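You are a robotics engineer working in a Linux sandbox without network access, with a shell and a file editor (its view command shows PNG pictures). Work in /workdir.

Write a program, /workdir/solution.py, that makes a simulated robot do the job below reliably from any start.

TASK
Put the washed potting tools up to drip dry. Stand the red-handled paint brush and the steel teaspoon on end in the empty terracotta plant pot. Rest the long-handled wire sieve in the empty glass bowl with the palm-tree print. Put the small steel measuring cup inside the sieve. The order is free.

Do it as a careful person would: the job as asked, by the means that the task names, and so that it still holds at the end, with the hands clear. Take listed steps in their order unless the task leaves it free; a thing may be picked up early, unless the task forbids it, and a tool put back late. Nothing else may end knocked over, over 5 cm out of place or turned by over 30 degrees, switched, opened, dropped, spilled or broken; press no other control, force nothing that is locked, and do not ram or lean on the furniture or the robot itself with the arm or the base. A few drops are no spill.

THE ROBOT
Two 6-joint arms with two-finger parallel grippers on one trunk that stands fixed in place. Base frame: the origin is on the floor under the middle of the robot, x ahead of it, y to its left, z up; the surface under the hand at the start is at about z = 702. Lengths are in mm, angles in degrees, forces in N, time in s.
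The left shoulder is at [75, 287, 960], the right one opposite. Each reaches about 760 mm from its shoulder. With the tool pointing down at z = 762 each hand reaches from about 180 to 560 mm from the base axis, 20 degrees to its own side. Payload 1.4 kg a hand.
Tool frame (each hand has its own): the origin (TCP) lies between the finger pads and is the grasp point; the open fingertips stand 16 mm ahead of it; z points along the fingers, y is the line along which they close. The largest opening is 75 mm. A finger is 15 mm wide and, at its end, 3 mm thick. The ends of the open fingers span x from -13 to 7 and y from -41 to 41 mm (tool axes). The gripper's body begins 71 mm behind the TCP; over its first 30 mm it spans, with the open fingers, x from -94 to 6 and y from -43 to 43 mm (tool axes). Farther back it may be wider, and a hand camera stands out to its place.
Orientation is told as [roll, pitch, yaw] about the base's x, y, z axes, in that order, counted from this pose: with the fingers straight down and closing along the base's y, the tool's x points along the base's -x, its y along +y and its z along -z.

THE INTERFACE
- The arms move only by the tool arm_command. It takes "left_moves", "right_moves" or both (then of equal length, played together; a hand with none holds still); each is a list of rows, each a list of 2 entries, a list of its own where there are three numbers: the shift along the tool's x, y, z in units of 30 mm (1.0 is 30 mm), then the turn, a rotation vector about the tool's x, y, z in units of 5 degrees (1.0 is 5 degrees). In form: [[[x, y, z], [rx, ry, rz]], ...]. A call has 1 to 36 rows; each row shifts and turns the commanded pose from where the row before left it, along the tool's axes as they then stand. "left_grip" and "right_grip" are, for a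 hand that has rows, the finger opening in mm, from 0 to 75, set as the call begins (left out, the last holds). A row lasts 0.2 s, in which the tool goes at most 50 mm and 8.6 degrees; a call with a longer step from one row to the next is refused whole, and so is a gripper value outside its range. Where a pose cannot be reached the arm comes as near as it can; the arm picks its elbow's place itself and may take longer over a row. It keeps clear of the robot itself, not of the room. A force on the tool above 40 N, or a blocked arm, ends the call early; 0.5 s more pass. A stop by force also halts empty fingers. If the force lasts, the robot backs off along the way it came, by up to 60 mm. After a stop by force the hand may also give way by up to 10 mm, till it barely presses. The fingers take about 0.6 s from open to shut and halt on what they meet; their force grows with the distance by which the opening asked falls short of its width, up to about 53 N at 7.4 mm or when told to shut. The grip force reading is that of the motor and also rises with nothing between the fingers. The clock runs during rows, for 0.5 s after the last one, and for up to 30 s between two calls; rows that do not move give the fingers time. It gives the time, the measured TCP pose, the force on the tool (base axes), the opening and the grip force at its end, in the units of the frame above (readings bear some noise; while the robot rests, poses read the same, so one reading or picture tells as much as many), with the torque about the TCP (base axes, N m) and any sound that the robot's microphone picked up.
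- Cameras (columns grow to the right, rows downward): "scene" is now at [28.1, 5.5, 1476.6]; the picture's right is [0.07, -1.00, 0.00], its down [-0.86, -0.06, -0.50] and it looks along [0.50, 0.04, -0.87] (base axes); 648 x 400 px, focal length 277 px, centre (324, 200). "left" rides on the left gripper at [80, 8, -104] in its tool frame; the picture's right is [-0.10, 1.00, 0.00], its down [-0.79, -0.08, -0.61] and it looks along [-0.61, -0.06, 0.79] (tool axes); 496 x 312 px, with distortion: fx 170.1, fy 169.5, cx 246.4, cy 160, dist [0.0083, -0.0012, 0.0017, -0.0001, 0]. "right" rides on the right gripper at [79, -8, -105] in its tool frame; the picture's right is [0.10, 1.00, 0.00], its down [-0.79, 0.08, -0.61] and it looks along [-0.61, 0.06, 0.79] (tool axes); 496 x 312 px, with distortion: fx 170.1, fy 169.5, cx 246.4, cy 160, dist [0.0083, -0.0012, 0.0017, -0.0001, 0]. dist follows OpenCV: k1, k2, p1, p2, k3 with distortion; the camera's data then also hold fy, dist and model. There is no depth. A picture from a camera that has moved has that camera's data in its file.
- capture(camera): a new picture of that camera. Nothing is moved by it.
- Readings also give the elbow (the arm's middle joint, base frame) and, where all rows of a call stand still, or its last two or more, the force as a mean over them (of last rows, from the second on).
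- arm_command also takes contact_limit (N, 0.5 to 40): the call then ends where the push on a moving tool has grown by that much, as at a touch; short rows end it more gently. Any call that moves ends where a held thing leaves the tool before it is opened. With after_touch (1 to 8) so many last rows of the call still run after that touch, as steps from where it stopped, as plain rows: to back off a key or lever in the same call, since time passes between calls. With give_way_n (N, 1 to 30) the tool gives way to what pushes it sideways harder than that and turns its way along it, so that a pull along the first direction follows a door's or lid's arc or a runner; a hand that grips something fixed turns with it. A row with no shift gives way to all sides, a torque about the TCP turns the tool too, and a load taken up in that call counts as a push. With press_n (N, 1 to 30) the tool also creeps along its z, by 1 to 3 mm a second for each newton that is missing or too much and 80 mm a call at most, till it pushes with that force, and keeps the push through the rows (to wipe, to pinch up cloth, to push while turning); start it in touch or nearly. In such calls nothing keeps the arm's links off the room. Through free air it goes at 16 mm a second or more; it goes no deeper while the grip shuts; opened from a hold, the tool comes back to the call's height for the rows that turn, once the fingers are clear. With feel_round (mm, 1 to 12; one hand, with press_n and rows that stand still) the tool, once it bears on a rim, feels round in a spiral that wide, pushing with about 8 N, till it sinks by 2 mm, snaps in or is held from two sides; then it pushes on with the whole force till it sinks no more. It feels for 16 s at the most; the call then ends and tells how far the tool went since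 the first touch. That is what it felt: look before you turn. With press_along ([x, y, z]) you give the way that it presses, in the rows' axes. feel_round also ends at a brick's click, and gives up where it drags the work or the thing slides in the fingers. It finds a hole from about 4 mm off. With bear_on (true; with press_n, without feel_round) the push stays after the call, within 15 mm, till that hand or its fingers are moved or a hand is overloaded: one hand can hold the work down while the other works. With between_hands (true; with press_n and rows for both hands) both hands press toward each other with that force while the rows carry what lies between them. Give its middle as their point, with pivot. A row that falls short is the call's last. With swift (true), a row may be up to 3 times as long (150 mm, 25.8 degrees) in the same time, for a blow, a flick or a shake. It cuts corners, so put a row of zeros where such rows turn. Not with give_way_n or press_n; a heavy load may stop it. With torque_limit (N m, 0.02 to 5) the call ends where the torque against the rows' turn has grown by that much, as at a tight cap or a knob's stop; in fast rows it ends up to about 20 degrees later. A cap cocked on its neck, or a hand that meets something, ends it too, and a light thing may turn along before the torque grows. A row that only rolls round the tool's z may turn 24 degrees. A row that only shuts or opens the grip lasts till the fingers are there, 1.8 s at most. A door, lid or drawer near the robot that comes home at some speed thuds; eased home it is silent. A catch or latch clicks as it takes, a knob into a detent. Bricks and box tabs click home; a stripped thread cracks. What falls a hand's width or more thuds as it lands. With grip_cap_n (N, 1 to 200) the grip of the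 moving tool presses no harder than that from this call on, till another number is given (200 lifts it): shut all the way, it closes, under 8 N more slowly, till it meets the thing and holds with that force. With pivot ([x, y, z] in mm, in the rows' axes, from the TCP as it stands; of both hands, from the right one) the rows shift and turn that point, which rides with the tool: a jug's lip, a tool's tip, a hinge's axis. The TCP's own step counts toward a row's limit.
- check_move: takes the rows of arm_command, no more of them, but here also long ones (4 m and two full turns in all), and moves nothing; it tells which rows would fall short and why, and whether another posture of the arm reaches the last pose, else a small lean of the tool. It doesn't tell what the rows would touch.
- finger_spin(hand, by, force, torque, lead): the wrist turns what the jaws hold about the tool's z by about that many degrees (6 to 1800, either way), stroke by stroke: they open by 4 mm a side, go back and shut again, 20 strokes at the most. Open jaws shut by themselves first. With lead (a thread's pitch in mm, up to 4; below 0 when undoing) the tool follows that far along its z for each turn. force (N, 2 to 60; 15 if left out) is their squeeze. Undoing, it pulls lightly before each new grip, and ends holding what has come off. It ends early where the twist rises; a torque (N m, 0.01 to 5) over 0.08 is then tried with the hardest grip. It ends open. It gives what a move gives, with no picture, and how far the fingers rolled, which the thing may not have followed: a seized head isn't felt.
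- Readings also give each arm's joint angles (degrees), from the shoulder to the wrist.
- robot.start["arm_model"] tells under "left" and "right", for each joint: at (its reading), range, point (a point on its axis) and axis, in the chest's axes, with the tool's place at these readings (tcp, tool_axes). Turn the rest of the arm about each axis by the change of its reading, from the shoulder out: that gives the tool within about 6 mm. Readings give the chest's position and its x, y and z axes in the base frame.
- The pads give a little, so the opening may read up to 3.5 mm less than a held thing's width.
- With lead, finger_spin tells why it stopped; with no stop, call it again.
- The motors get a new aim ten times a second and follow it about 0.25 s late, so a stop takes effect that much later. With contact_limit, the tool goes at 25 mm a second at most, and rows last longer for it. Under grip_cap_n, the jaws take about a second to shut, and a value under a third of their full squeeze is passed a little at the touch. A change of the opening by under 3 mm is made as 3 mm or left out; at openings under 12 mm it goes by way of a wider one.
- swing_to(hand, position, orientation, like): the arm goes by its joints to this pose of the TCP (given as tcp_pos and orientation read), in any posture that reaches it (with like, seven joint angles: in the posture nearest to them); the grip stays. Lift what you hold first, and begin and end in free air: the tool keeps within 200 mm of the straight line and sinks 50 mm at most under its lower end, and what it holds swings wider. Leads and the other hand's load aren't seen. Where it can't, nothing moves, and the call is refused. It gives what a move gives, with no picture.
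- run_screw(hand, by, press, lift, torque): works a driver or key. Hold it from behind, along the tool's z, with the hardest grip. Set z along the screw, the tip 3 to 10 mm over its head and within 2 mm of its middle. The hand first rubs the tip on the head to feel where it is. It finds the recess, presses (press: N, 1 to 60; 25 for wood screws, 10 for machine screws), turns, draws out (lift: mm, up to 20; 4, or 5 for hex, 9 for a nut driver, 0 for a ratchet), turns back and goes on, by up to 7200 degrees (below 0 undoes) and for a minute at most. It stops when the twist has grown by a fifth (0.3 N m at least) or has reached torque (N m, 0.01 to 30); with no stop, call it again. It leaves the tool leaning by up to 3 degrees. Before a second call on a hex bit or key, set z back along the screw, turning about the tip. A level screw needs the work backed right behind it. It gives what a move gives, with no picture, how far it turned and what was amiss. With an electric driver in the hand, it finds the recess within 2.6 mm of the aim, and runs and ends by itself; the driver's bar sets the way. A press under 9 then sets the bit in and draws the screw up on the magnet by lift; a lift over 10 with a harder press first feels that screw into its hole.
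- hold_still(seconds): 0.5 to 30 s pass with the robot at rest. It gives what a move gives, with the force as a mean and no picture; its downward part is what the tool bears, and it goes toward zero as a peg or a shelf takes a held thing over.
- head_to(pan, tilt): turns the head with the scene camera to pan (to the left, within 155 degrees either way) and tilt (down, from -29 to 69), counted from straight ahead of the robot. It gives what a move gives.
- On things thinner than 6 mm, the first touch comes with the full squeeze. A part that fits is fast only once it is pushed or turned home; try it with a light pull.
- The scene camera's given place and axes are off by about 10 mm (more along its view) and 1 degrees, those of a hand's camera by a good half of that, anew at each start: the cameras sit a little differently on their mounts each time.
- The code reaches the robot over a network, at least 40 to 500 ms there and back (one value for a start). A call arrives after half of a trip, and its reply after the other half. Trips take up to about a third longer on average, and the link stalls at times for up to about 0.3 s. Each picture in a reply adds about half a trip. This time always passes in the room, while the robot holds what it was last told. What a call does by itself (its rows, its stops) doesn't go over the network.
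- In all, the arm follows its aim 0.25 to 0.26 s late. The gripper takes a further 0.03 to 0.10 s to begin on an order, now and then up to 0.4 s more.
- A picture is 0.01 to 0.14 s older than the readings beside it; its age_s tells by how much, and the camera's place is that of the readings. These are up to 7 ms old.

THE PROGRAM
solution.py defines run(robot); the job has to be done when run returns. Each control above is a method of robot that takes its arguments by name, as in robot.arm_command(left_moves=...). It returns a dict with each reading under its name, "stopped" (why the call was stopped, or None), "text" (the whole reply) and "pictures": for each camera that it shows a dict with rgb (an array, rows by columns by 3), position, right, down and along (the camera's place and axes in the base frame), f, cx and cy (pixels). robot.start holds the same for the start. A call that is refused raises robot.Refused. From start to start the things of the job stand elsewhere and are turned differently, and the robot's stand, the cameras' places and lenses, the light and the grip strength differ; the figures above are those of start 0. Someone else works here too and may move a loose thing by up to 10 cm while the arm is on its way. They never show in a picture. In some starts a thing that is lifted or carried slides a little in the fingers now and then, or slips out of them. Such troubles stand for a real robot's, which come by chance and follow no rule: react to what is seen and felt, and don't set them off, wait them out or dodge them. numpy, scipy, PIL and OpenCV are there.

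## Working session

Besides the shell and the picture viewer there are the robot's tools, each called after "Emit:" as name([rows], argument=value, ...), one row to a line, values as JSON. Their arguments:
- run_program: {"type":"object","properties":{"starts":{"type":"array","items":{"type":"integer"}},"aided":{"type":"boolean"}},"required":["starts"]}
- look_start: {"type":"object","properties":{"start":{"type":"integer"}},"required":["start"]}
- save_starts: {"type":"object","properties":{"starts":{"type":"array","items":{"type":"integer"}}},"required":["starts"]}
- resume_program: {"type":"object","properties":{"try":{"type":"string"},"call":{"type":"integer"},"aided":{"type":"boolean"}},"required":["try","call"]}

Start 0 reads:
time_s: 0.0
left_tcp_pos: [252.8, 100.9, 1008.1]
left_orientation: [-0.4, 0.2, -0.2]
left_wrist_force: [0.4, 0.1, -1.0]
left_ft_torque: [-0.02, 0.01, 0.01]
left_gripper_width: 75.1
left_grasp_force: 0.0
left_joint angles: [39.8, 8.3, 0.0, 89.3, 82.3, 89.6, 39.7]
left_elbow: [104.8, 263.0, 1220.9]
right_tcp_pos: [303.5, -146.7, 1012.0]
right_orientation: [0.4, -1.1, 0.0]
right_wrist_force: [-0.4, 0.4, 0.3]
right_ft_torque: [0.01, -0.01, -0.01]
right_gripper_width: 75.1
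right_grasp_force: 0.0
right_joint angles: [28.2, 11.1, 0.0, 84.9, 82.7, 90.2, 28.2]
right_elbow: [121.8, -267.0, 1218.9]
chest position: [0.0, 0.0, 960.2]
chest axes: [[1.0, -0.0002, 0.0], [0.0002, 1.0, 0.0], [0.0, 0.0, 1.0]]
head pan, tilt: [4.2, 59.9]
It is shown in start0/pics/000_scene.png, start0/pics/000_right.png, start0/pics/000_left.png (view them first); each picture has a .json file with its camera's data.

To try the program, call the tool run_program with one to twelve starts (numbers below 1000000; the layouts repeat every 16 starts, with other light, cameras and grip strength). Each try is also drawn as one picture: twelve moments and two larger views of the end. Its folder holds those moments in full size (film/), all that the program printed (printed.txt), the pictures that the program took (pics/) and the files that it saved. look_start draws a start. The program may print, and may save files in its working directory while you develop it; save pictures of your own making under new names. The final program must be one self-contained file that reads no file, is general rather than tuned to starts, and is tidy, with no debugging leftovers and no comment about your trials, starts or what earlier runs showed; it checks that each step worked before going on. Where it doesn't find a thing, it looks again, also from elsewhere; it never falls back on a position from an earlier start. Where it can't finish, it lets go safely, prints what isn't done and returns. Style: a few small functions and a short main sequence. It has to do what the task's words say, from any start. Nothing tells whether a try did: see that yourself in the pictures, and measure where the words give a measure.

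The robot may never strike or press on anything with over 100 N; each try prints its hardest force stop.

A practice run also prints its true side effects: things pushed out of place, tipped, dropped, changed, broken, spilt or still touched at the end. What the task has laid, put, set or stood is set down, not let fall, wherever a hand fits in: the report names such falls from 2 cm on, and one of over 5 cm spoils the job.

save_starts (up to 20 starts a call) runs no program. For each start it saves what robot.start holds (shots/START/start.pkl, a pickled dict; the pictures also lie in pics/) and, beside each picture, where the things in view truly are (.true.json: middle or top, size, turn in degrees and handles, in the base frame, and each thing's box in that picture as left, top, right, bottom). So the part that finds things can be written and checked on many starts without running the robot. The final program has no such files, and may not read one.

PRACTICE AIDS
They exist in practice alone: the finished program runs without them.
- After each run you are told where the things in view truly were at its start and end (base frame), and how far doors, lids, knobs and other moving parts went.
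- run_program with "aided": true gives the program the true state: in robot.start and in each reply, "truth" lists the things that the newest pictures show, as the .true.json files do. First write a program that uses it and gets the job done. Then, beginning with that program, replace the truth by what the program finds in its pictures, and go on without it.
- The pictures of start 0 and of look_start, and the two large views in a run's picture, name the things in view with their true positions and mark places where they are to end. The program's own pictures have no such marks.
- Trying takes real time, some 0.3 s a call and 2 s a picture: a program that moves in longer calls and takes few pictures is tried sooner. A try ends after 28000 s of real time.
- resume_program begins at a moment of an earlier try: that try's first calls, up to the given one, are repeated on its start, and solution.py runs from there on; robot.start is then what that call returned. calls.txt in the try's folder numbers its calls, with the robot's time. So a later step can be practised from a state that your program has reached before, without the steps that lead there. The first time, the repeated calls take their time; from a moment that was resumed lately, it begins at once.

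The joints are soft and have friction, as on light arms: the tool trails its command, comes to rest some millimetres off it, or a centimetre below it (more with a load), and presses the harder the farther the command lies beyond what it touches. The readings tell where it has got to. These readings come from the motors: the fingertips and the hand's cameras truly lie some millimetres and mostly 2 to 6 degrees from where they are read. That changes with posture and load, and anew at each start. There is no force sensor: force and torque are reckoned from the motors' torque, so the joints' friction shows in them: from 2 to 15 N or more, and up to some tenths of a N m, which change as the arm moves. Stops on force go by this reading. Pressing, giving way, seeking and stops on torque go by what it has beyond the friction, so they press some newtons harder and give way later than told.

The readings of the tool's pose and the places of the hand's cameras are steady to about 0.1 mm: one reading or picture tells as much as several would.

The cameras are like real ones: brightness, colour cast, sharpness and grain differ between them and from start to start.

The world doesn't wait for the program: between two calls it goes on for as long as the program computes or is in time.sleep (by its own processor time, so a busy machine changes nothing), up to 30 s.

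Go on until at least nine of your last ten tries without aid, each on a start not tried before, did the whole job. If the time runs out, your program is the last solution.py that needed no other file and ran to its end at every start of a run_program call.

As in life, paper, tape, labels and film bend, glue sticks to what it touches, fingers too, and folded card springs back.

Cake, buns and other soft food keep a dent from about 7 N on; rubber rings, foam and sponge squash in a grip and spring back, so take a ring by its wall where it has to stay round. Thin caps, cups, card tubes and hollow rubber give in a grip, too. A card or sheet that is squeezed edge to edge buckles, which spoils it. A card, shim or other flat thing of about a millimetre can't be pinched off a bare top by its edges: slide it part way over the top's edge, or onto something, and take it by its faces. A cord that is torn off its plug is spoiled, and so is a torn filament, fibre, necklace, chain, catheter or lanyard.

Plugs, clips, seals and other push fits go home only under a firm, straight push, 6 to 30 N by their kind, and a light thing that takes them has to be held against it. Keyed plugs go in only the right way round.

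```bash
cd /workdir; ls -laR . | head -50; cat start0/pics/*.json; nproc; free -g; python3 -c "import cv2, scipy, numpy, sys; print(cv2.__version__, scipy.__version__, numpy.__version__, sys.version)"; pip list 2>/dev/null
```

```text
.:
total 16
drwxr-xr-x  4 agent agent 4096 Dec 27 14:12 .
drwxr-xr-x 22 root  root  4096 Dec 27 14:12 ..
drwxr-xr-x  2 agent agent 4096 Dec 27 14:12 pics
drwxr-xr-x  3 agent agent 4096 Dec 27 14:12 start0

./pics:
total 8
drwxr-xr-x 2 agent agent 4096 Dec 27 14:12 .
drwxr-xr-x 4 agent agent 4096 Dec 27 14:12 ..

./start0:
total 12
drwxr-xr-x 3 agent agent 4096 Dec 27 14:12 .
drwxr-xr-x 4 agent agent 4096 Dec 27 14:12 ..
drwxr-xr-x 2 agent agent 4096 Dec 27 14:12 pics

./start0/pics:
total 908
drwxr-xr-x 2 agent agent   4096 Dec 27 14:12 .
drwxr-xr-x 3 agent agent   4096 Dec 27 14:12 ..
-rw-r--r-- 1 agent agent    275 Jan  1  1970 000_left.json
-rw-r--r-- 1 agent agent 231130 Jan  1  1970 000_left.png
-rw-r--r-- 1 agent agent    276 Jan  1  1970 000_right.json
-rw-r--r-- 1 agent agent 263015 Jan  1  1970 000_right.png
-rw-r--r-- 1 agent agent    192 Jan  1  1970 000_scene.json
-rw-r--r-- 1 agent agent 406822 Jan  1  1970 000_scene.png
{"position": [173.0, 109.2, 1112.1], "right": [0.1007, 0.9949, -0.0072], "down": [0.7895, -0.0756, 0.6092], "along": [0.6055, -0.067, -0.793], "f": 170.1, "cx": 246.4, "cy": 160.0, "fy": 169.5, "dist": [0.0083, -0.0012, 0.0017, -0.0001, 0], "model": "radial", "age_s": 0.045}{"position": [221.7, -155.7, 1114.8], "right": [-0.0977, 0.9952, 0.0051], "down": [0.7754, 0.0729, 0.6273], "along": [0.6239, 0.0653, -0.7788], "f": 170.1, "cx": 246.4, "cy": 160.0, "fy": 169.5, "dist": [0.0083, -0.0012, 0.0017, -0.0001, 0], "model": "radial", "age_s": 0.031}{"position": [28.1, 5.5, 1476.6], "right": [0.0737, -0.9973, 0.0],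 "down": [-0.8631, -0.0637, -0.501], "along": [0.4996, 0.0369, -0.8655], "f": 276.6, "cx": 324.0, "cy": 200.0, "age_s": 0.049}2
               total        used        free      shared  buff/cache   available
Mem:               3           0           3           0           0           3
Swap:              0           0           0
4.12.0 1.16.1 2.3.5 3.13.15 (main, Aug  5 2026, 12:25:43) [GCC 15.3.0]
```

View /workdir/start0/pics/000_scene.png

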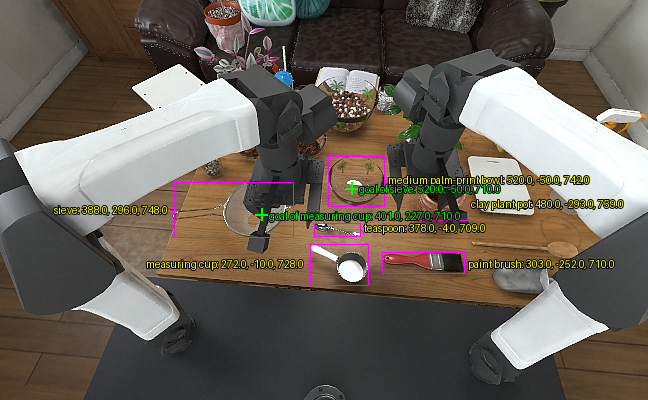

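View /workdir/start0/pics/000_right.png

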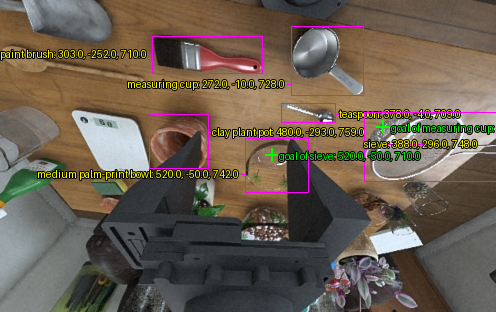

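View /workdir/start0/pics/000_left.png

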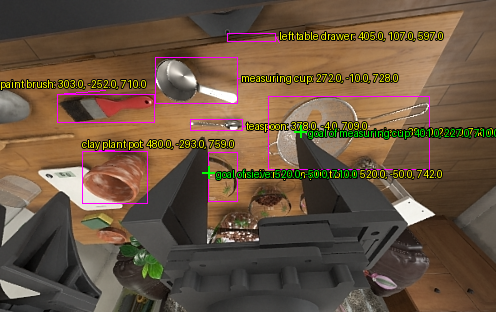

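Emit:
save_starts(starts=[0,1,2,3,4,5,6,7,8,9,10,11,12,13,14,15])

```text
shots/0: start.pkl, pics/000_scene.true.json, pics/000_right.true.json, pics/000_left.true.json
shots/1: start.pkl, pics/000_scene.true.json, pics/000_right.true.json, pics/000_left.true.json
shots/2: start.pkl, pics/000_scene.true.json, pics/000_right.true.json, pics/000_left.true.json
shots/3: start.pkl, pics/000_scene.true.json, pics/000_right.true.json, pics/000_left.true.json
shots/4: start.pkl, pics/000_scene.true.json, pics/000_right.true.json, pics/000_left.true.json
shots/5: start.pkl, pics/000_scene.true.json, pics/000_right.true.json, pics/000_left.true.json
shots/6: start.pkl, pics/000_scene.true.json, pics/000_right.true.json, pics/000_left.true.json
shots/7: start.pkl, pics/000_scene.true.json, pics/000_right.true.json, pics/000_left.true.json
shots/8: start.pkl, pics/000_scene.true.json, pics/000_right.true.json, pics/000_left.true.json
shots/9: start.pkl, pics/000_scene.true.json, pics/000_right.true.json, pics/000_left.true.json
shots/10: start.pkl, pics/000_scene.true.json, pics/000_right.true.json, pics/000_left.true.json
shots/11: start.pkl, pics/000_scene.true.json, pics/000_right.true.json, pics/000_left.true.json
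shots/12: start.pkl, pics/000_scene.true.json, pics/000_right.true.json, pics/000_left.true.json
shots/13: start.pkl, pics/000_scene.true.json, pics/000_right.true.json, pics/000_left.true.json
shots/14: start.pkl, pics/000_scene.true.json, pics/000_right.true.json, pics/000_left.true.json
shots/15: start.pkl, pics/000_scene.true.json, pics/000_right.true.json, pics/000_left.true.json
```

```bash
cd /workdir; ls -R shots | head -30; cat shots/0/pics/*scene*.true.json
```

```text
shots:
0
1
10
11
12
13
14
15
2
3
4
5
6
7
8
9

shots/0:
pics
start.pkl

shots/0/pics:
000_left.json
000_left.png
000_left.true.json
000_right.json
000_right.png
000_right.true.json
000_scene.json
{"time_s": 0.0, "things": [{"name": "paint brush", "centre": [303.0, -252.0, 710.0], "size": [220.0, 51.0, 17.0], "yaw": -88.0, "tilt": 0, "foot_top_z": [702.0, 719.0], "handles": [[301.0, -188.0, 710.0]], "box": [382, 252, 464, 273]}, {"name": "clay plant pot", "centre": [480.0, -293.0, 759.0], "size": [125.0, 125.0, 115.0], "yaw": -70.0, "tilt": 0, "foot_top_z": [702.0, 817.0], "box": [417, 187, 467, 220]}, {"name": "teaspoon", "centre": [378.0, -4.0, 709.0], "size": [140.0, 29.0, 14.0], "yaw": 84.0, "tilt": 0, "foot_top_z": [702.0, 716.0], "handles": [[376.0, -23.0, 709.0]], "box": [314, 223, 360, 236]}, {"name": "sieve", "centre": [388.0, 296.0, 748.0], "size": [347.0, 170.0, 93.0], "yaw": 99.0, "tilt": 0, "foot_top_z": [702.0, 795.0], "handles": [[372.0, 403.0, 763.0]], "box": [174, 182, 293, 237]}, {"name": "medium palm-print bowl", "centre": [520.0, -50.0, 742.0], "size": [170.0, 170.0, 81.0], "yaw": -90.0, "tilt": 0, "foot_top_z": [702.0, 783.0], "box": [328, 156, 384, 206]}, {"name": "measuring cup", "centre": [272.0, -10.0, 728.0], "size": [165.0, 78.0, 52.0], "yaw": 68.0, "tilt": 0, "foot_top_z":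 [702.0, 754.0], "handles": [[291.0, 35.0, 752.0]], "box": [310, 244, 368, 285]}, {"name": "left table drawer", "centre": [405.0, 107.0, 597.0], "handles": [[211.0, 107.0, 619.0]], "moves": "slides", "axis": [-1.0, 0.0, 0.0], "now": 0.0, "shut_open": [0.0, 300.0]}]}
```

```bash
cd /workdir; cat > show_truth.py <<'EOF'
import json,sys,glob
for s in range(16):
    d={}
    for f in glob.glob(f'shots/{s}/pics/*.true.json'):
        for t in json.load(open(f))['things']: d[t['name']]=t
    print('start',s)
    for n,t in sorted(d.items()):
        if 'size' in t: print('  ',n[:16].ljust(16),t['centre'],t['size'],t['yaw'],t['tilt'],t['foot_top_z'],t.get('handles'))
EOF
python3 show_truth.py; python3 -c "
import pickle
d=pickle.load(open('shots/0/start.pkl','rb'))
for k,v in d.items():
    if k!='pictures': print(k,v)
print({k:(v if k!='rgb' else v.shape) for k,v in d['pictures']['left'].items()})
"
```

```text
start 0
   clay plant pot   [480.0, -293.0, 759.0] [125.0, 125.0, 115.0] -70.0 0 [702.0, 817.0] None
   measuring cup    [272.0, -10.0, 728.0] [165.0, 78.0, 52.0] 68.0 0 [702.0, 754.0] [[291.0, 35.0, 752.0]]
   medium palm-prin [520.0, -50.0, 742.0] [170.0, 170.0, 81.0] -90.0 0 [702.0, 783.0] None
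   paint brush      [303.0, -252.0, 710.0] [220.0, 51.0, 17.0] -88.0 0 [702.0, 719.0] [[301.0, -188.0, 710.0]]
   sieve            [388.0, 296.0, 748.0] [347.0, 170.0, 93.0] 99.0 0 [702.0, 795.0] [[372.0, 403.0, 763.0]]
   teaspoon         [378.0, -4.0, 709.0] [140.0, 29.0, 14.0] 84.0 0 [702.0, 716.0] [[376.0, -23.0, 709.0]]
start 1
   clay plant pot   [497.0, -283.0, 759.0] [125.0, 125.0, 115.0] 5.0 0 [702.0, 817.0] None
   measuring cup    [302.0, -24.0, 728.0] [165.0, 78.0, 52.0] -83.0 0 [702.0, 754.0] [[308.0, -72.0, 752.0]]
   medium palm-prin [570.0, -50.0, 742.0] [170.0, 170.0, 81.0] -90.0 0 [702.0, 783.0] None
   paint brush      [340.0, -254.0, 710.0] [220.0, 51.0, 17.0] 110.0 0 [702.0, 719.0] [[362.0, -315.0, 710.0]]
   sieve            [389.0, 197.0, 748.0] [347.0, 170.0, 93.0] -171.0 0 [702.0, 795.0] [[282.0, 180.0, 763.0]]
   teaspoon         [447.0, -49.0, 709.0] [140.0, 29.0, 14.0] 85.0 0 [702.0, 716.0] [[445.0, -68.0, 709.0]]
start 2
   clay plant pot   [470.0, -159.0, 759.0] [125.0, 125.0, 115.0] 115.0 0 [702.0, 817.0] None
   measuring cup    [280.0, 58.0, 728.0] [165.0, 78.0, 52.0] -90.0 0 [702.0, 754.0] [[280.0, 9.0, 752.0]]
   medium palm-prin [520.0, 50.0, 742.0] [170.0, 170.0, 81.0] -90.0 0 [702.0, 783.0] None
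   paint brush      [271.0, -174.0, 710.0] [220.0, 51.0, 17.0] 95.0 0 [702.0, 719.0] [[277.0, -238.0, 710.0]]
   sieve            [450.0, 280.0, 748.0] [347.0, 170.0, 93.0] 0.0 0 [702.0, 795.0] [[558.0, 280.0, 763.0]]
   teaspoon         [375.0, 99.0, 709.0] [140.0, 29.0, 14.0] 92.0 0 [702.0, 716.0] [[376.0, 80.0, 709.0]]
start 3
   clay plant pot   [559.0, -240.0, 759.0] [125.0, 125.0, 115.0] -162.0 0 [702.0, 817.0] None
   measuring cup    [341.0, 34.0, 728.0] [165.0, 78.0, 52.0] -85.0 0 [702.0, 754.0] [[345.0, -15.0, 752.0]]
   medium palm-prin [620.0, 0.0, 742.0] [170.0, 170.0, 81.0] -90.0 0 [702.0, 783.0] None
   paint brush      [368.0, -189.0, 710.0] [220.0, 51.0, 17.0] -121.0 0 [702.0, 719.0] [[401.0, -134.0, 710.0]]
   sieve            [468.0, 224.0, 748.0] [347.0, 170.0, 93.0] -1.0 0 [702.0, 795.0] [[576.0, 221.0, 763.0]]
   teaspoon         [470.0, 20.0, 709.0] [140.0, 29.0, 14.0] -90.0 0 [702.0, 716.0] [[470.0, 39.0, 709.0]]
start 4
   clay plant pot   [527.0, -208.0, 759.0] [125.0, 125.0, 115.0] -143.0 0 [702.0, 817.0] None
   measuring cup    [304.0, 27.0, 728.0] [165.0, 78.0, 52.0] -70.0 0 [702.0, 754.0] [[321.0, -19.0, 752.0]]
   medium palm-prin [570.0, 0.0, 742.0] [170.0, 170.0, 81.0] -90.0 0 [702.0, 783.0] None
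   paint brush      [340.0, -209.0, 710.0] [220.0, 51.0, 17.0] -63.0 0 [702.0, 719.0] [[311.0, -152.0, 710.0]]
   sieve            [500.0, 230.0, 748.0] [347.0, 170.0, 93.0] 0.0 0 [702.0, 795.0] [[608.0, 230.0, 763.0]]
   teaspoon         [430.0, 33.0, 709.0] [140.0, 29.0, 14.0] 81.0 0 [702.0, 716.0] [[427.0, 14.0, 709.0]]
start 5
   clay plant pot   [646.0, -289.0, 759.0] [125.0, 125.0, 115.0] -172.0 0 [702.0, 817.0] None
   flour scoop      [420.0, -500.0, 723.0] [219.0, 75.0, 41.0] -90.0 0 [702.0, 743.0] [[421.0, -565.0, 727.0]]
   measuring cup    [389.0, 17.0, 728.0] [165.0, 78.0, 52.0] -85.0 0 [702.0, 754.0] [[393.0, -32.0, 752.0]]
   medium palm-prin [670.0, 0.0, 742.0] [170.0, 170.0, 81.0] -90.0 0 [702.0, 783.0] None
   paint brush      [433.0, -215.0, 710.0] [220.0, 51.0, 17.0] -103.0 0 [702.0, 719.0] [[447.0, -152.0, 710.0]]
   sieve            [504.0, 245.0, 748.0] [347.0, 170.0, 93.0] -5.0 0 [702.0, 795.0] [[612.0, 236.0, 763.0]]
   small nursery po [430.0, -730.0, 744.0] [95.0, 95.0, 85.0] -90.0 0 [702.0, 787.0] None
   teaspoon         [519.0, -17.0, 709.0] [140.0, 29.0, 14.0] 103.0 0 [702.0, 716.0] [[524.0, -36.0, 709.0]]
   wooden spoon     [520.0, -500.0, 710.0] [299.0, 48.0, 16.0] -90.0 0 [702.0, 718.0] [[520.0, -441.0, 708.0]]
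start 6
   clay plant pot   [528.0, -222.0, 759.0] [125.0, 125.0, 115.0] -41.0 0 [702.0, 817.0] None
   measuring cup    [310.0, 39.0, 728.0] [165.0, 78.0, 52.0] -67.0 0 [702.0, 754.0] [[329.0, -6.0, 752.0]]
   medium palm-prin [570.0, 0.0, 742.0] [170.0, 170.0, 81.0] -90.0 0 [702.0, 783.0] None
   paint brush      [370.0, -180.0, 710.0] [220.0, 51.0, 17.0] -90.0 0 [702.0, 719.0] [[370.0, -116.0, 710.0]]
   sieve            [500.0, 230.0, 748.0] [347.0, 170.0, 93.0] 0.0 0 [702.0, 795.0] [[608.0, 230.0, 763.0]]
   teaspoon         [420.0, 20.0, 709.0] [140.0, 29.0, 14.0] -90.0 0 [702.0, 716.0] [[420.0, 39.0, 709.0]]
start 7
   clay plant pot   [509.0, -294.0, 759.0] [125.0, 125.0, 115.0] -70.0 0 [702.0, 817.0] None
   measuring cup    [380.0, -42.0, 728.0] [165.0, 78.0, 52.0] -90.0 0 [702.0, 754.0] [[380.0, -91.0, 752.0]]
   medium palm-prin [620.0, -50.0, 742.0] [170.0, 170.0, 81.0] -90.0 0 [702.0, 783.0] None
   paint brush      [356.0, -296.0, 710.0] [220.0, 51.0, 17.0] -102.0 0 [702.0, 719.0] [[369.0, -233.0, 710.0]]
   sieve            [459.0, 188.0, 748.0] [347.0, 170.0, 93.0] -176.0 0 [702.0, 795.0] [[351.0, 181.0, 763.0]]
   teaspoon         [468.0, 4.0, 709.0] [140.0, 29.0, 14.0] 103.0 0 [702.0, 716.0] [[473.0, -15.0, 709.0]]
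start 8
   clay plant pot   [603.0, -231.0, 759.0] [125.0, 125.0, 115.0] -128.0 0 [702.0, 817.0] None
   flour scoop      [420.0, -500.0, 723.0] [219.0, 75.0, 41.0] -90.0 0 [702.0, 743.0] [[421.0, -565.0, 727.0]]
   measuring cup    [430.0, 8.0, 728.0] [165.0, 78.0, 52.0] -90.0 0 [702.0, 754.0] [[430.0, -41.0, 752.0]]
   medium palm-prin [670.0, 0.0, 742.0] [170.0, 170.0, 81.0] -90.0 0 [702.0, 783.0] None
   paint brush      [457.0, -206.0, 710.0] [220.0, 51.0, 17.0] 79.0 0 [702.0, 719.0] [[445.0, -269.0, 710.0]]
   sieve            [505.0, 259.0, 748.0] [347.0, 170.0, 93.0] -13.0 0 [702.0, 795.0] [[610.0, 234.0, 763.0]]
   small nursery po [430.0, -730.0, 744.0] [95.0, 95.0, 85.0] -90.0 0 [702.0, 787.0] None
   teaspoon         [520.0, 43.0, 709.0] [140.0, 29.0, 14.0] 82.0 0 [702.0, 716.0] [[517.0, 24.0, 709.0]]
   wooden spoon     [520.0, -500.0, 710.0] [299.0, 48.0, 16.0] -90.0 0 [702.0, 718.0] [[520.0, -441.0, 708.0]]
start 9
   clay plant pot   [526.0, -188.0, 759.0] [125.0, 125.0, 115.0] -20.0 0 [702.0, 817.0] None
   measuring cup    [330.0, 8.0, 728.0] [165.0, 78.0, 52.0] -90.0 0 [702.0, 754.0] [[330.0, -41.0, 752.0]]
   medium palm-prin [570.0, 0.0, 742.0] [170.0, 170.0, 81.0] -90.0 0 [702.0, 783.0] None
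   paint brush      [369.0, -221.0, 710.0] [220.0, 51.0, 17.0] -101.0 0 [702.0, 719.0] [[381.0, -158.0, 710.0]]
   sieve            [500.0, 230.0, 748.0] [347.0, 170.0, 93.0] 0.0 0 [702.0, 795.0] [[608.0, 230.0, 763.0]]
   teaspoon         [409.0, 19.0, 709.0] [140.0, 29.0, 14.0] 82.0 0 [702.0, 716.0] [[407.0, 0.0, 709.0]]
start 10
   clay plant pot   [548.0, -229.0, 759.0] [125.0, 125.0, 115.0] 123.0 0 [702.0, 817.0] None
   measuring cup    [380.0, 8.0, 728.0] [165.0, 78.0, 52.0] -90.0 0 [702.0, 754.0] [[380.0, -41.0, 752.0]]
   medium palm-prin [620.0, 0.0, 742.0] [170.0, 170.0, 81.0] -90.0 0 [702.0, 783.0] None
   paint brush      [343.0, -230.0, 710.0] [220.0, 51.0, 17.0] -93.0 0 [702.0, 719.0] [[346.0, -166.0, 710.0]]
   sieve            [550.0, 230.0, 748.0] [347.0, 170.0, 93.0] 0.0 0 [702.0, 795.0] [[658.0, 230.0, 763.0]]
   teaspoon         [486.0, 1.0, 709.0] [140.0, 29.0, 14.0] -82.0 0 [702.0, 716.0] [[483.0, 20.0, 709.0]]
start 11
   clay plant pot   [484.0, -273.0, 759.0] [125.0, 125.0, 115.0] 5.0 0 [702.0, 817.0] None
   measuring cup    [280.0, 8.0, 728.0] [165.0, 78.0, 52.0] -90.0 0 [702.0, 754.0] [[280.0, -41.0, 752.0]]
   medium palm-prin [520.0, 0.0, 742.0] [170.0, 170.0, 81.0] -90.0 0 [702.0, 783.0] None
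   paint brush      [333.0, -210.0, 710.0] [220.0, 51.0, 17.0] 99.0 0 [702.0, 719.0] [[343.0, -274.0, 710.0]]
   plain glass tumb [565.0, 475.0, 745.0] [73.0, 71.0, 85.0] -20.0 0 [702.0, 787.0] None
   sieve            [367.0, 334.0, 748.0] [347.0, 170.0, 93.0] -91.0 0 [702.0, 795.0] [[364.0, 226.0, 763.0]]
   teaspoon         [371.0, 65.0, 709.0] [140.0, 29.0, 14.0] 78.0 0 [702.0, 716.0] [[367.0, 46.0, 709.0]]
start 12
   clay plant pot   [498.0, -198.0, 759.0] [125.0, 125.0, 115.0] 92.0 0 [702.0, 817.0] None
   measuring cup    [265.0, 20.0, 728.0] [165.0, 78.0, 52.0] 101.0 0 [702.0, 754.0] [[256.0, 67.0, 752.0]]
   medium palm-prin [520.0, 0.0, 742.0] [170.0, 170.0, 81.0] -90.0 0 [702.0, 783.0] None
   paint brush      [302.0, -203.0, 710.0] [220.0, 51.0, 17.0] -119.0 0 [702.0, 719.0] [[333.0, -146.0, 710.0]]
   sieve            [450.0, 230.0, 748.0] [347.0, 170.0, 93.0] 0.0 0 [702.0, 795.0] [[558.0, 230.0, 763.0]]
   teaspoon         [376.0, -6.0, 709.0] [140.0, 29.0, 14.0] 67.0 0 [702.0, 716.0] [[369.0, -24.0, 709.0]]
start 13
   clay plant pot   [582.0, -267.0, 759.0] [125.0, 125.0, 115.0] 10.0 0 [702.0, 817.0] None
   flour scoop      [370.0, -500.0, 723.0] [219.0, 75.0, 41.0] -90.0 0 [702.0, 743.0] [[371.0, -566.0, 727.0]]
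   measuring cup    [380.0, 8.0, 728.0] [165.0, 78.0, 52.0] -90.0 0 [702.0, 754.0] [[380.0, -41.0, 752.0]]
   medium palm-prin [620.0, 0.0, 742.0] [170.0, 170.0, 81.0] -90.0 0 [702.0, 783.0] None
   paint brush      [406.0, -220.0, 710.0] [220.0, 51.0, 17.0] 65.0 0 [702.0, 719.0] [[378.0, -278.0, 710.0]]
   sieve            [550.0, 230.0, 748.0] [347.0, 170.0, 93.0] 0.0 0 [702.0, 795.0] [[658.0, 230.0, 763.0]]
   small nursery po [380.0, -730.0, 744.0] [95.0, 95.0, 85.0] -90.0 0 [702.0, 787.0] None
   teaspoon         [480.0, 38.0, 709.0] [140.0, 29.0, 14.0] -102.0 0 [702.0, 716.0] [[484.0, 57.0, 709.0]]
   wooden spoon     [470.0, -500.0, 710.0] [299.0, 48.0, 16.0] -90.0 0 [702.0, 718.0] [[470.0, -441.0, 708.0]]
start 14
   clay plant pot   [487.0, -125.0, 759.0] [125.0, 125.0, 115.0] -91.0 0 [702.0, 817.0] None
   measuring cup    [323.0, 59.0, 728.0] [165.0, 78.0, 52.0] -68.0 0 [702.0, 754.0] [[341.0, 13.0, 752.0]]
   medium palm-prin [570.0, 50.0, 742.0] [170.0, 170.0, 81.0] -90.0 0 [702.0, 783.0] None
   paint brush      [351.0, -162.0, 710.0] [220.0, 51.0, 17.0] 102.0 0 [702.0, 719.0] [[364.0, -225.0, 710.0]]
   sieve            [392.0, 349.0, 748.0] [347.0, 170.0, 93.0] 79.0 0 [702.0, 795.0] [[412.0, 455.0, 763.0]]
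   teaspoon         [420.0, 70.0, 709.0] [140.0, 29.0, 14.0] -90.0 0 [702.0, 716.0] [[420.0, 89.0, 709.0]]
start 15
   clay plant pot   [417.0, -243.0, 759.0] [125.0, 125.0, 115.0] 95.0 0 [702.0, 817.0] None
   measuring cup    [280.0, 8.0, 728.0] [165.0, 78.0, 52.0] -90.0 0 [702.0, 754.0] [[280.0, -41.0, 752.0]]
   medium palm-prin [520.0, 0.0, 742.0] [170.0, 170.0, 81.0] -90.0 0 [702.0, 783.0] None
   paint brush      [256.0, -255.0, 710.0] [220.0, 51.0, 17.0] 106.0 0 [702.0, 719.0] [[273.0, -317.0, 710.0]]
   sieve            [339.0, 299.0, 748.0] [347.0, 170.0, 93.0] 123.0 0 [702.0, 795.0] [[280.0, 390.0, 763.0]]
   teaspoon         [370.0, 20.0, 709.0] [140.0, 29.0, 14.0] -90.0 0 [702.0, 716.0] [[370.0, 39.0, 709.0]]
stopped None
text time_s: 0.0
left_tcp_pos: [252.8, 100.9, 1008.1]
left_orientation: [-0.4, 0.2, -0.2]
left_wrist_force: [0.4, 0.1, -1.0]
left_ft_torque: [-0.02, 0.01, 0.01]
left_gripper_width: 75.1
left_grasp_force: 0.0
left_joint angles: [39.8, 8.3, 0.0, 89.3, 82.3, 89.6, 39.7]
left_elbow: [104.8, 263.0, 1220.9]
right_tcp_pos: [303.5, -146.7, 1012.0]
right_orientation: [0.4, -1.1, 0.0]
right_wrist_force: [-0.4, 0.4, 0.3]
right_ft_torque: [0.01, -0.01, -0.01]
right_gripper_width: 75.1
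right_grasp_force: 0.0
right_joint angles: [28.2, 11.1, 0.0, 84.9, 82.7, 90.2, 28.2]
right_elbow: [121.8, -267.0, 1218.9]
chest position: [0.0, 0.0, 960.2]
chest axes: [[1.0, -0.0002, 0.0], [0.0002, 1.0, 0.0], [0.0, 0.0, 1.0]]
head pan, tilt: [4.2, 59.9]
time_s 0.0
left_tcp_pos [252.8, 100.9, 1008.1]
left_orientation [-0.4, 0.2, -0.2]
left_wrist_force [0.4, 0.1, -1.0]
left_ft_torque [-0.02, 0.01, 0.01]
left_gripper_width 75.1
left_grasp_force 0.0
left_joint angles [39.8, 8.3, 0.0, 89.3, 82.3, 89.6, 39.7]
left_elbow [104.8, 263.0, 1220.9]
right_tcp_pos [303.5, -146.7, 1012.0]
right_orientation [0.4, -1.1, 0.0]
right_wrist_force [-0.4, 0.4, 0.3]
right_ft_torque [0.01, -0.01, -0.01]
right_gripper_width 75.1
right_grasp_force 0.0
right_joint angles [28.2, 11.1, 0.0, 84.9, 82.7, 90.2, 28.2]
right_elbow [121.8, -267.0, 1218.9]
chest position [0.0, 0.0, 960.2]
chest axes [[1.0, -0.0002, 0.0], [0.0002, 1.0, 0.0], [0.0, 0.0, 1.0]]
head pan, tilt [4.2, 59.9]
arm_model {'left': {'at': [39.84, 8.32, 0.0, 89.26, 82.3, 89.59, 39.67], 'range': [[-148.0, 173.0], [-88.0, 118.0], [0.0, 0.0], [2.0, 175.0], [-88.0, 88.0], [2.0, 178.0], [-118.0, 118.0]], 'point': [[60.0, 300.0, -40.9], [75.3, 287.2, 0.0], [75.3, 287.2, 0.0], [104.7, 262.7, 261.2], [297.2, 102.0, 288.4], [327.7, 76.6, 214.4], [297.2, 101.7, 179.1]], 'axis': [[0.0, 0.0, -1.0], [0.6407, 0.7678, 0.0], [0.0, 0.0, 0.0], [0.6407, 0.7678, 0.0], [0.6407, 0.7678, 0.0], [0.7678, -0.6407, 0.002], [0.003, 0.0068, 1.0]], 'slides': [False, False, False, False, False, False, False], 'tcp': [252.8, 101.0, 48.2], 'tool_axes': [[-1.0, 0.0031, 0.003], [0.0031, 1.0, -0.0068], [-0.003, -0.0068, -1.0]]}, 'right': {'at': [28.16, 11.11, 0.0, 84.95, 82.75, 90.19, 28.17], 'range': [[-148.0, 173.0], [-88.0, 118.0], [0.0, 0.0], [2.0, 175.0], [-88.0, 88.0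], [2.0, 178.0], [-118.0, 118.0]], 'point': [[60.0, -300.0, -40.9], [77.6, -290.5, 0.0], [77.6, -290.5, 0.0], [122.5, -266.5, 259.1], [342.8, -148.6, 292.9], [379.0, -129.2, 219.7], [344.9, -147.6, 183.6]], 'axis': [[0.0, 0.0, 1.0], [-0.4719, 0.8816, 0.0], [0.0, 0.0, 0.0], [-0.4719, 0.8816, 0.0], [-0.4719, 0.8816, 0.0], [-0.8814, -0.4718, -0.0209], [0.02, 0.007, -0.9998]], 'slides': [False, False, False, False, False, False, False], 'tcp': [303.5, -146.7, 51.8], 'tool_axes': [[-0.9998, 0.0003, -0.02], [0.0001, 1.0, 0.007], [0.02, 0.007, -0.9998]]}}
{'position': array([ 173. ,  109.2, 1112.1]), 'right': array([ 0.1007,  0.9949, -0.0072]), 'down': array([ 0.7895, -0.0756,  0.6092]), 'along': array([ 0.6055, -0.067 , -0.793 ]), 'f': 170.1, 'cx': 246.4, 'cy': 160.0, 'fy': 169.5, 'dist': array([ 0.0083, -0.0012,  0.0017, -0.0001,  0.    ]), 'model': 'radial', 'age_s': 0.045, 'rgb': (312, 496, 3)}
```

```bash
cd /workdir; python3 -c "
import cv2,numpy as np
for k in range(2):
    ims=[cv2.imread(f'shots/{s}/pics/000_scene.png') for s in range(8*k,8*k+8)]
    print([i.shape for i in ims])
    ims=[cv2.resize(i[90:330,100:580],None,fx=2,fy=2,interpolation=cv2.INTER_CUBIC) for i in ims]
    cv2.imwrite(f'/tmp/m{k}.png',np.vstack([np.hstack(ims[2*r:2*r+2]) for r in range(4)]))
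"
```

```text
[(400, 648, 3), (400, 648, 3), (400, 648, 3), (400, 648, 3), (400, 648, 3), (400, 648, 3), (400, 648, 3), (400, 648, 3)]
[(400, 648, 3), (400, 648, 3), (400, 648, 3), (400, 648, 3), (400, 648, 3), (400, 648, 3), (400, 648, 3), (400, 648, 3)]
```

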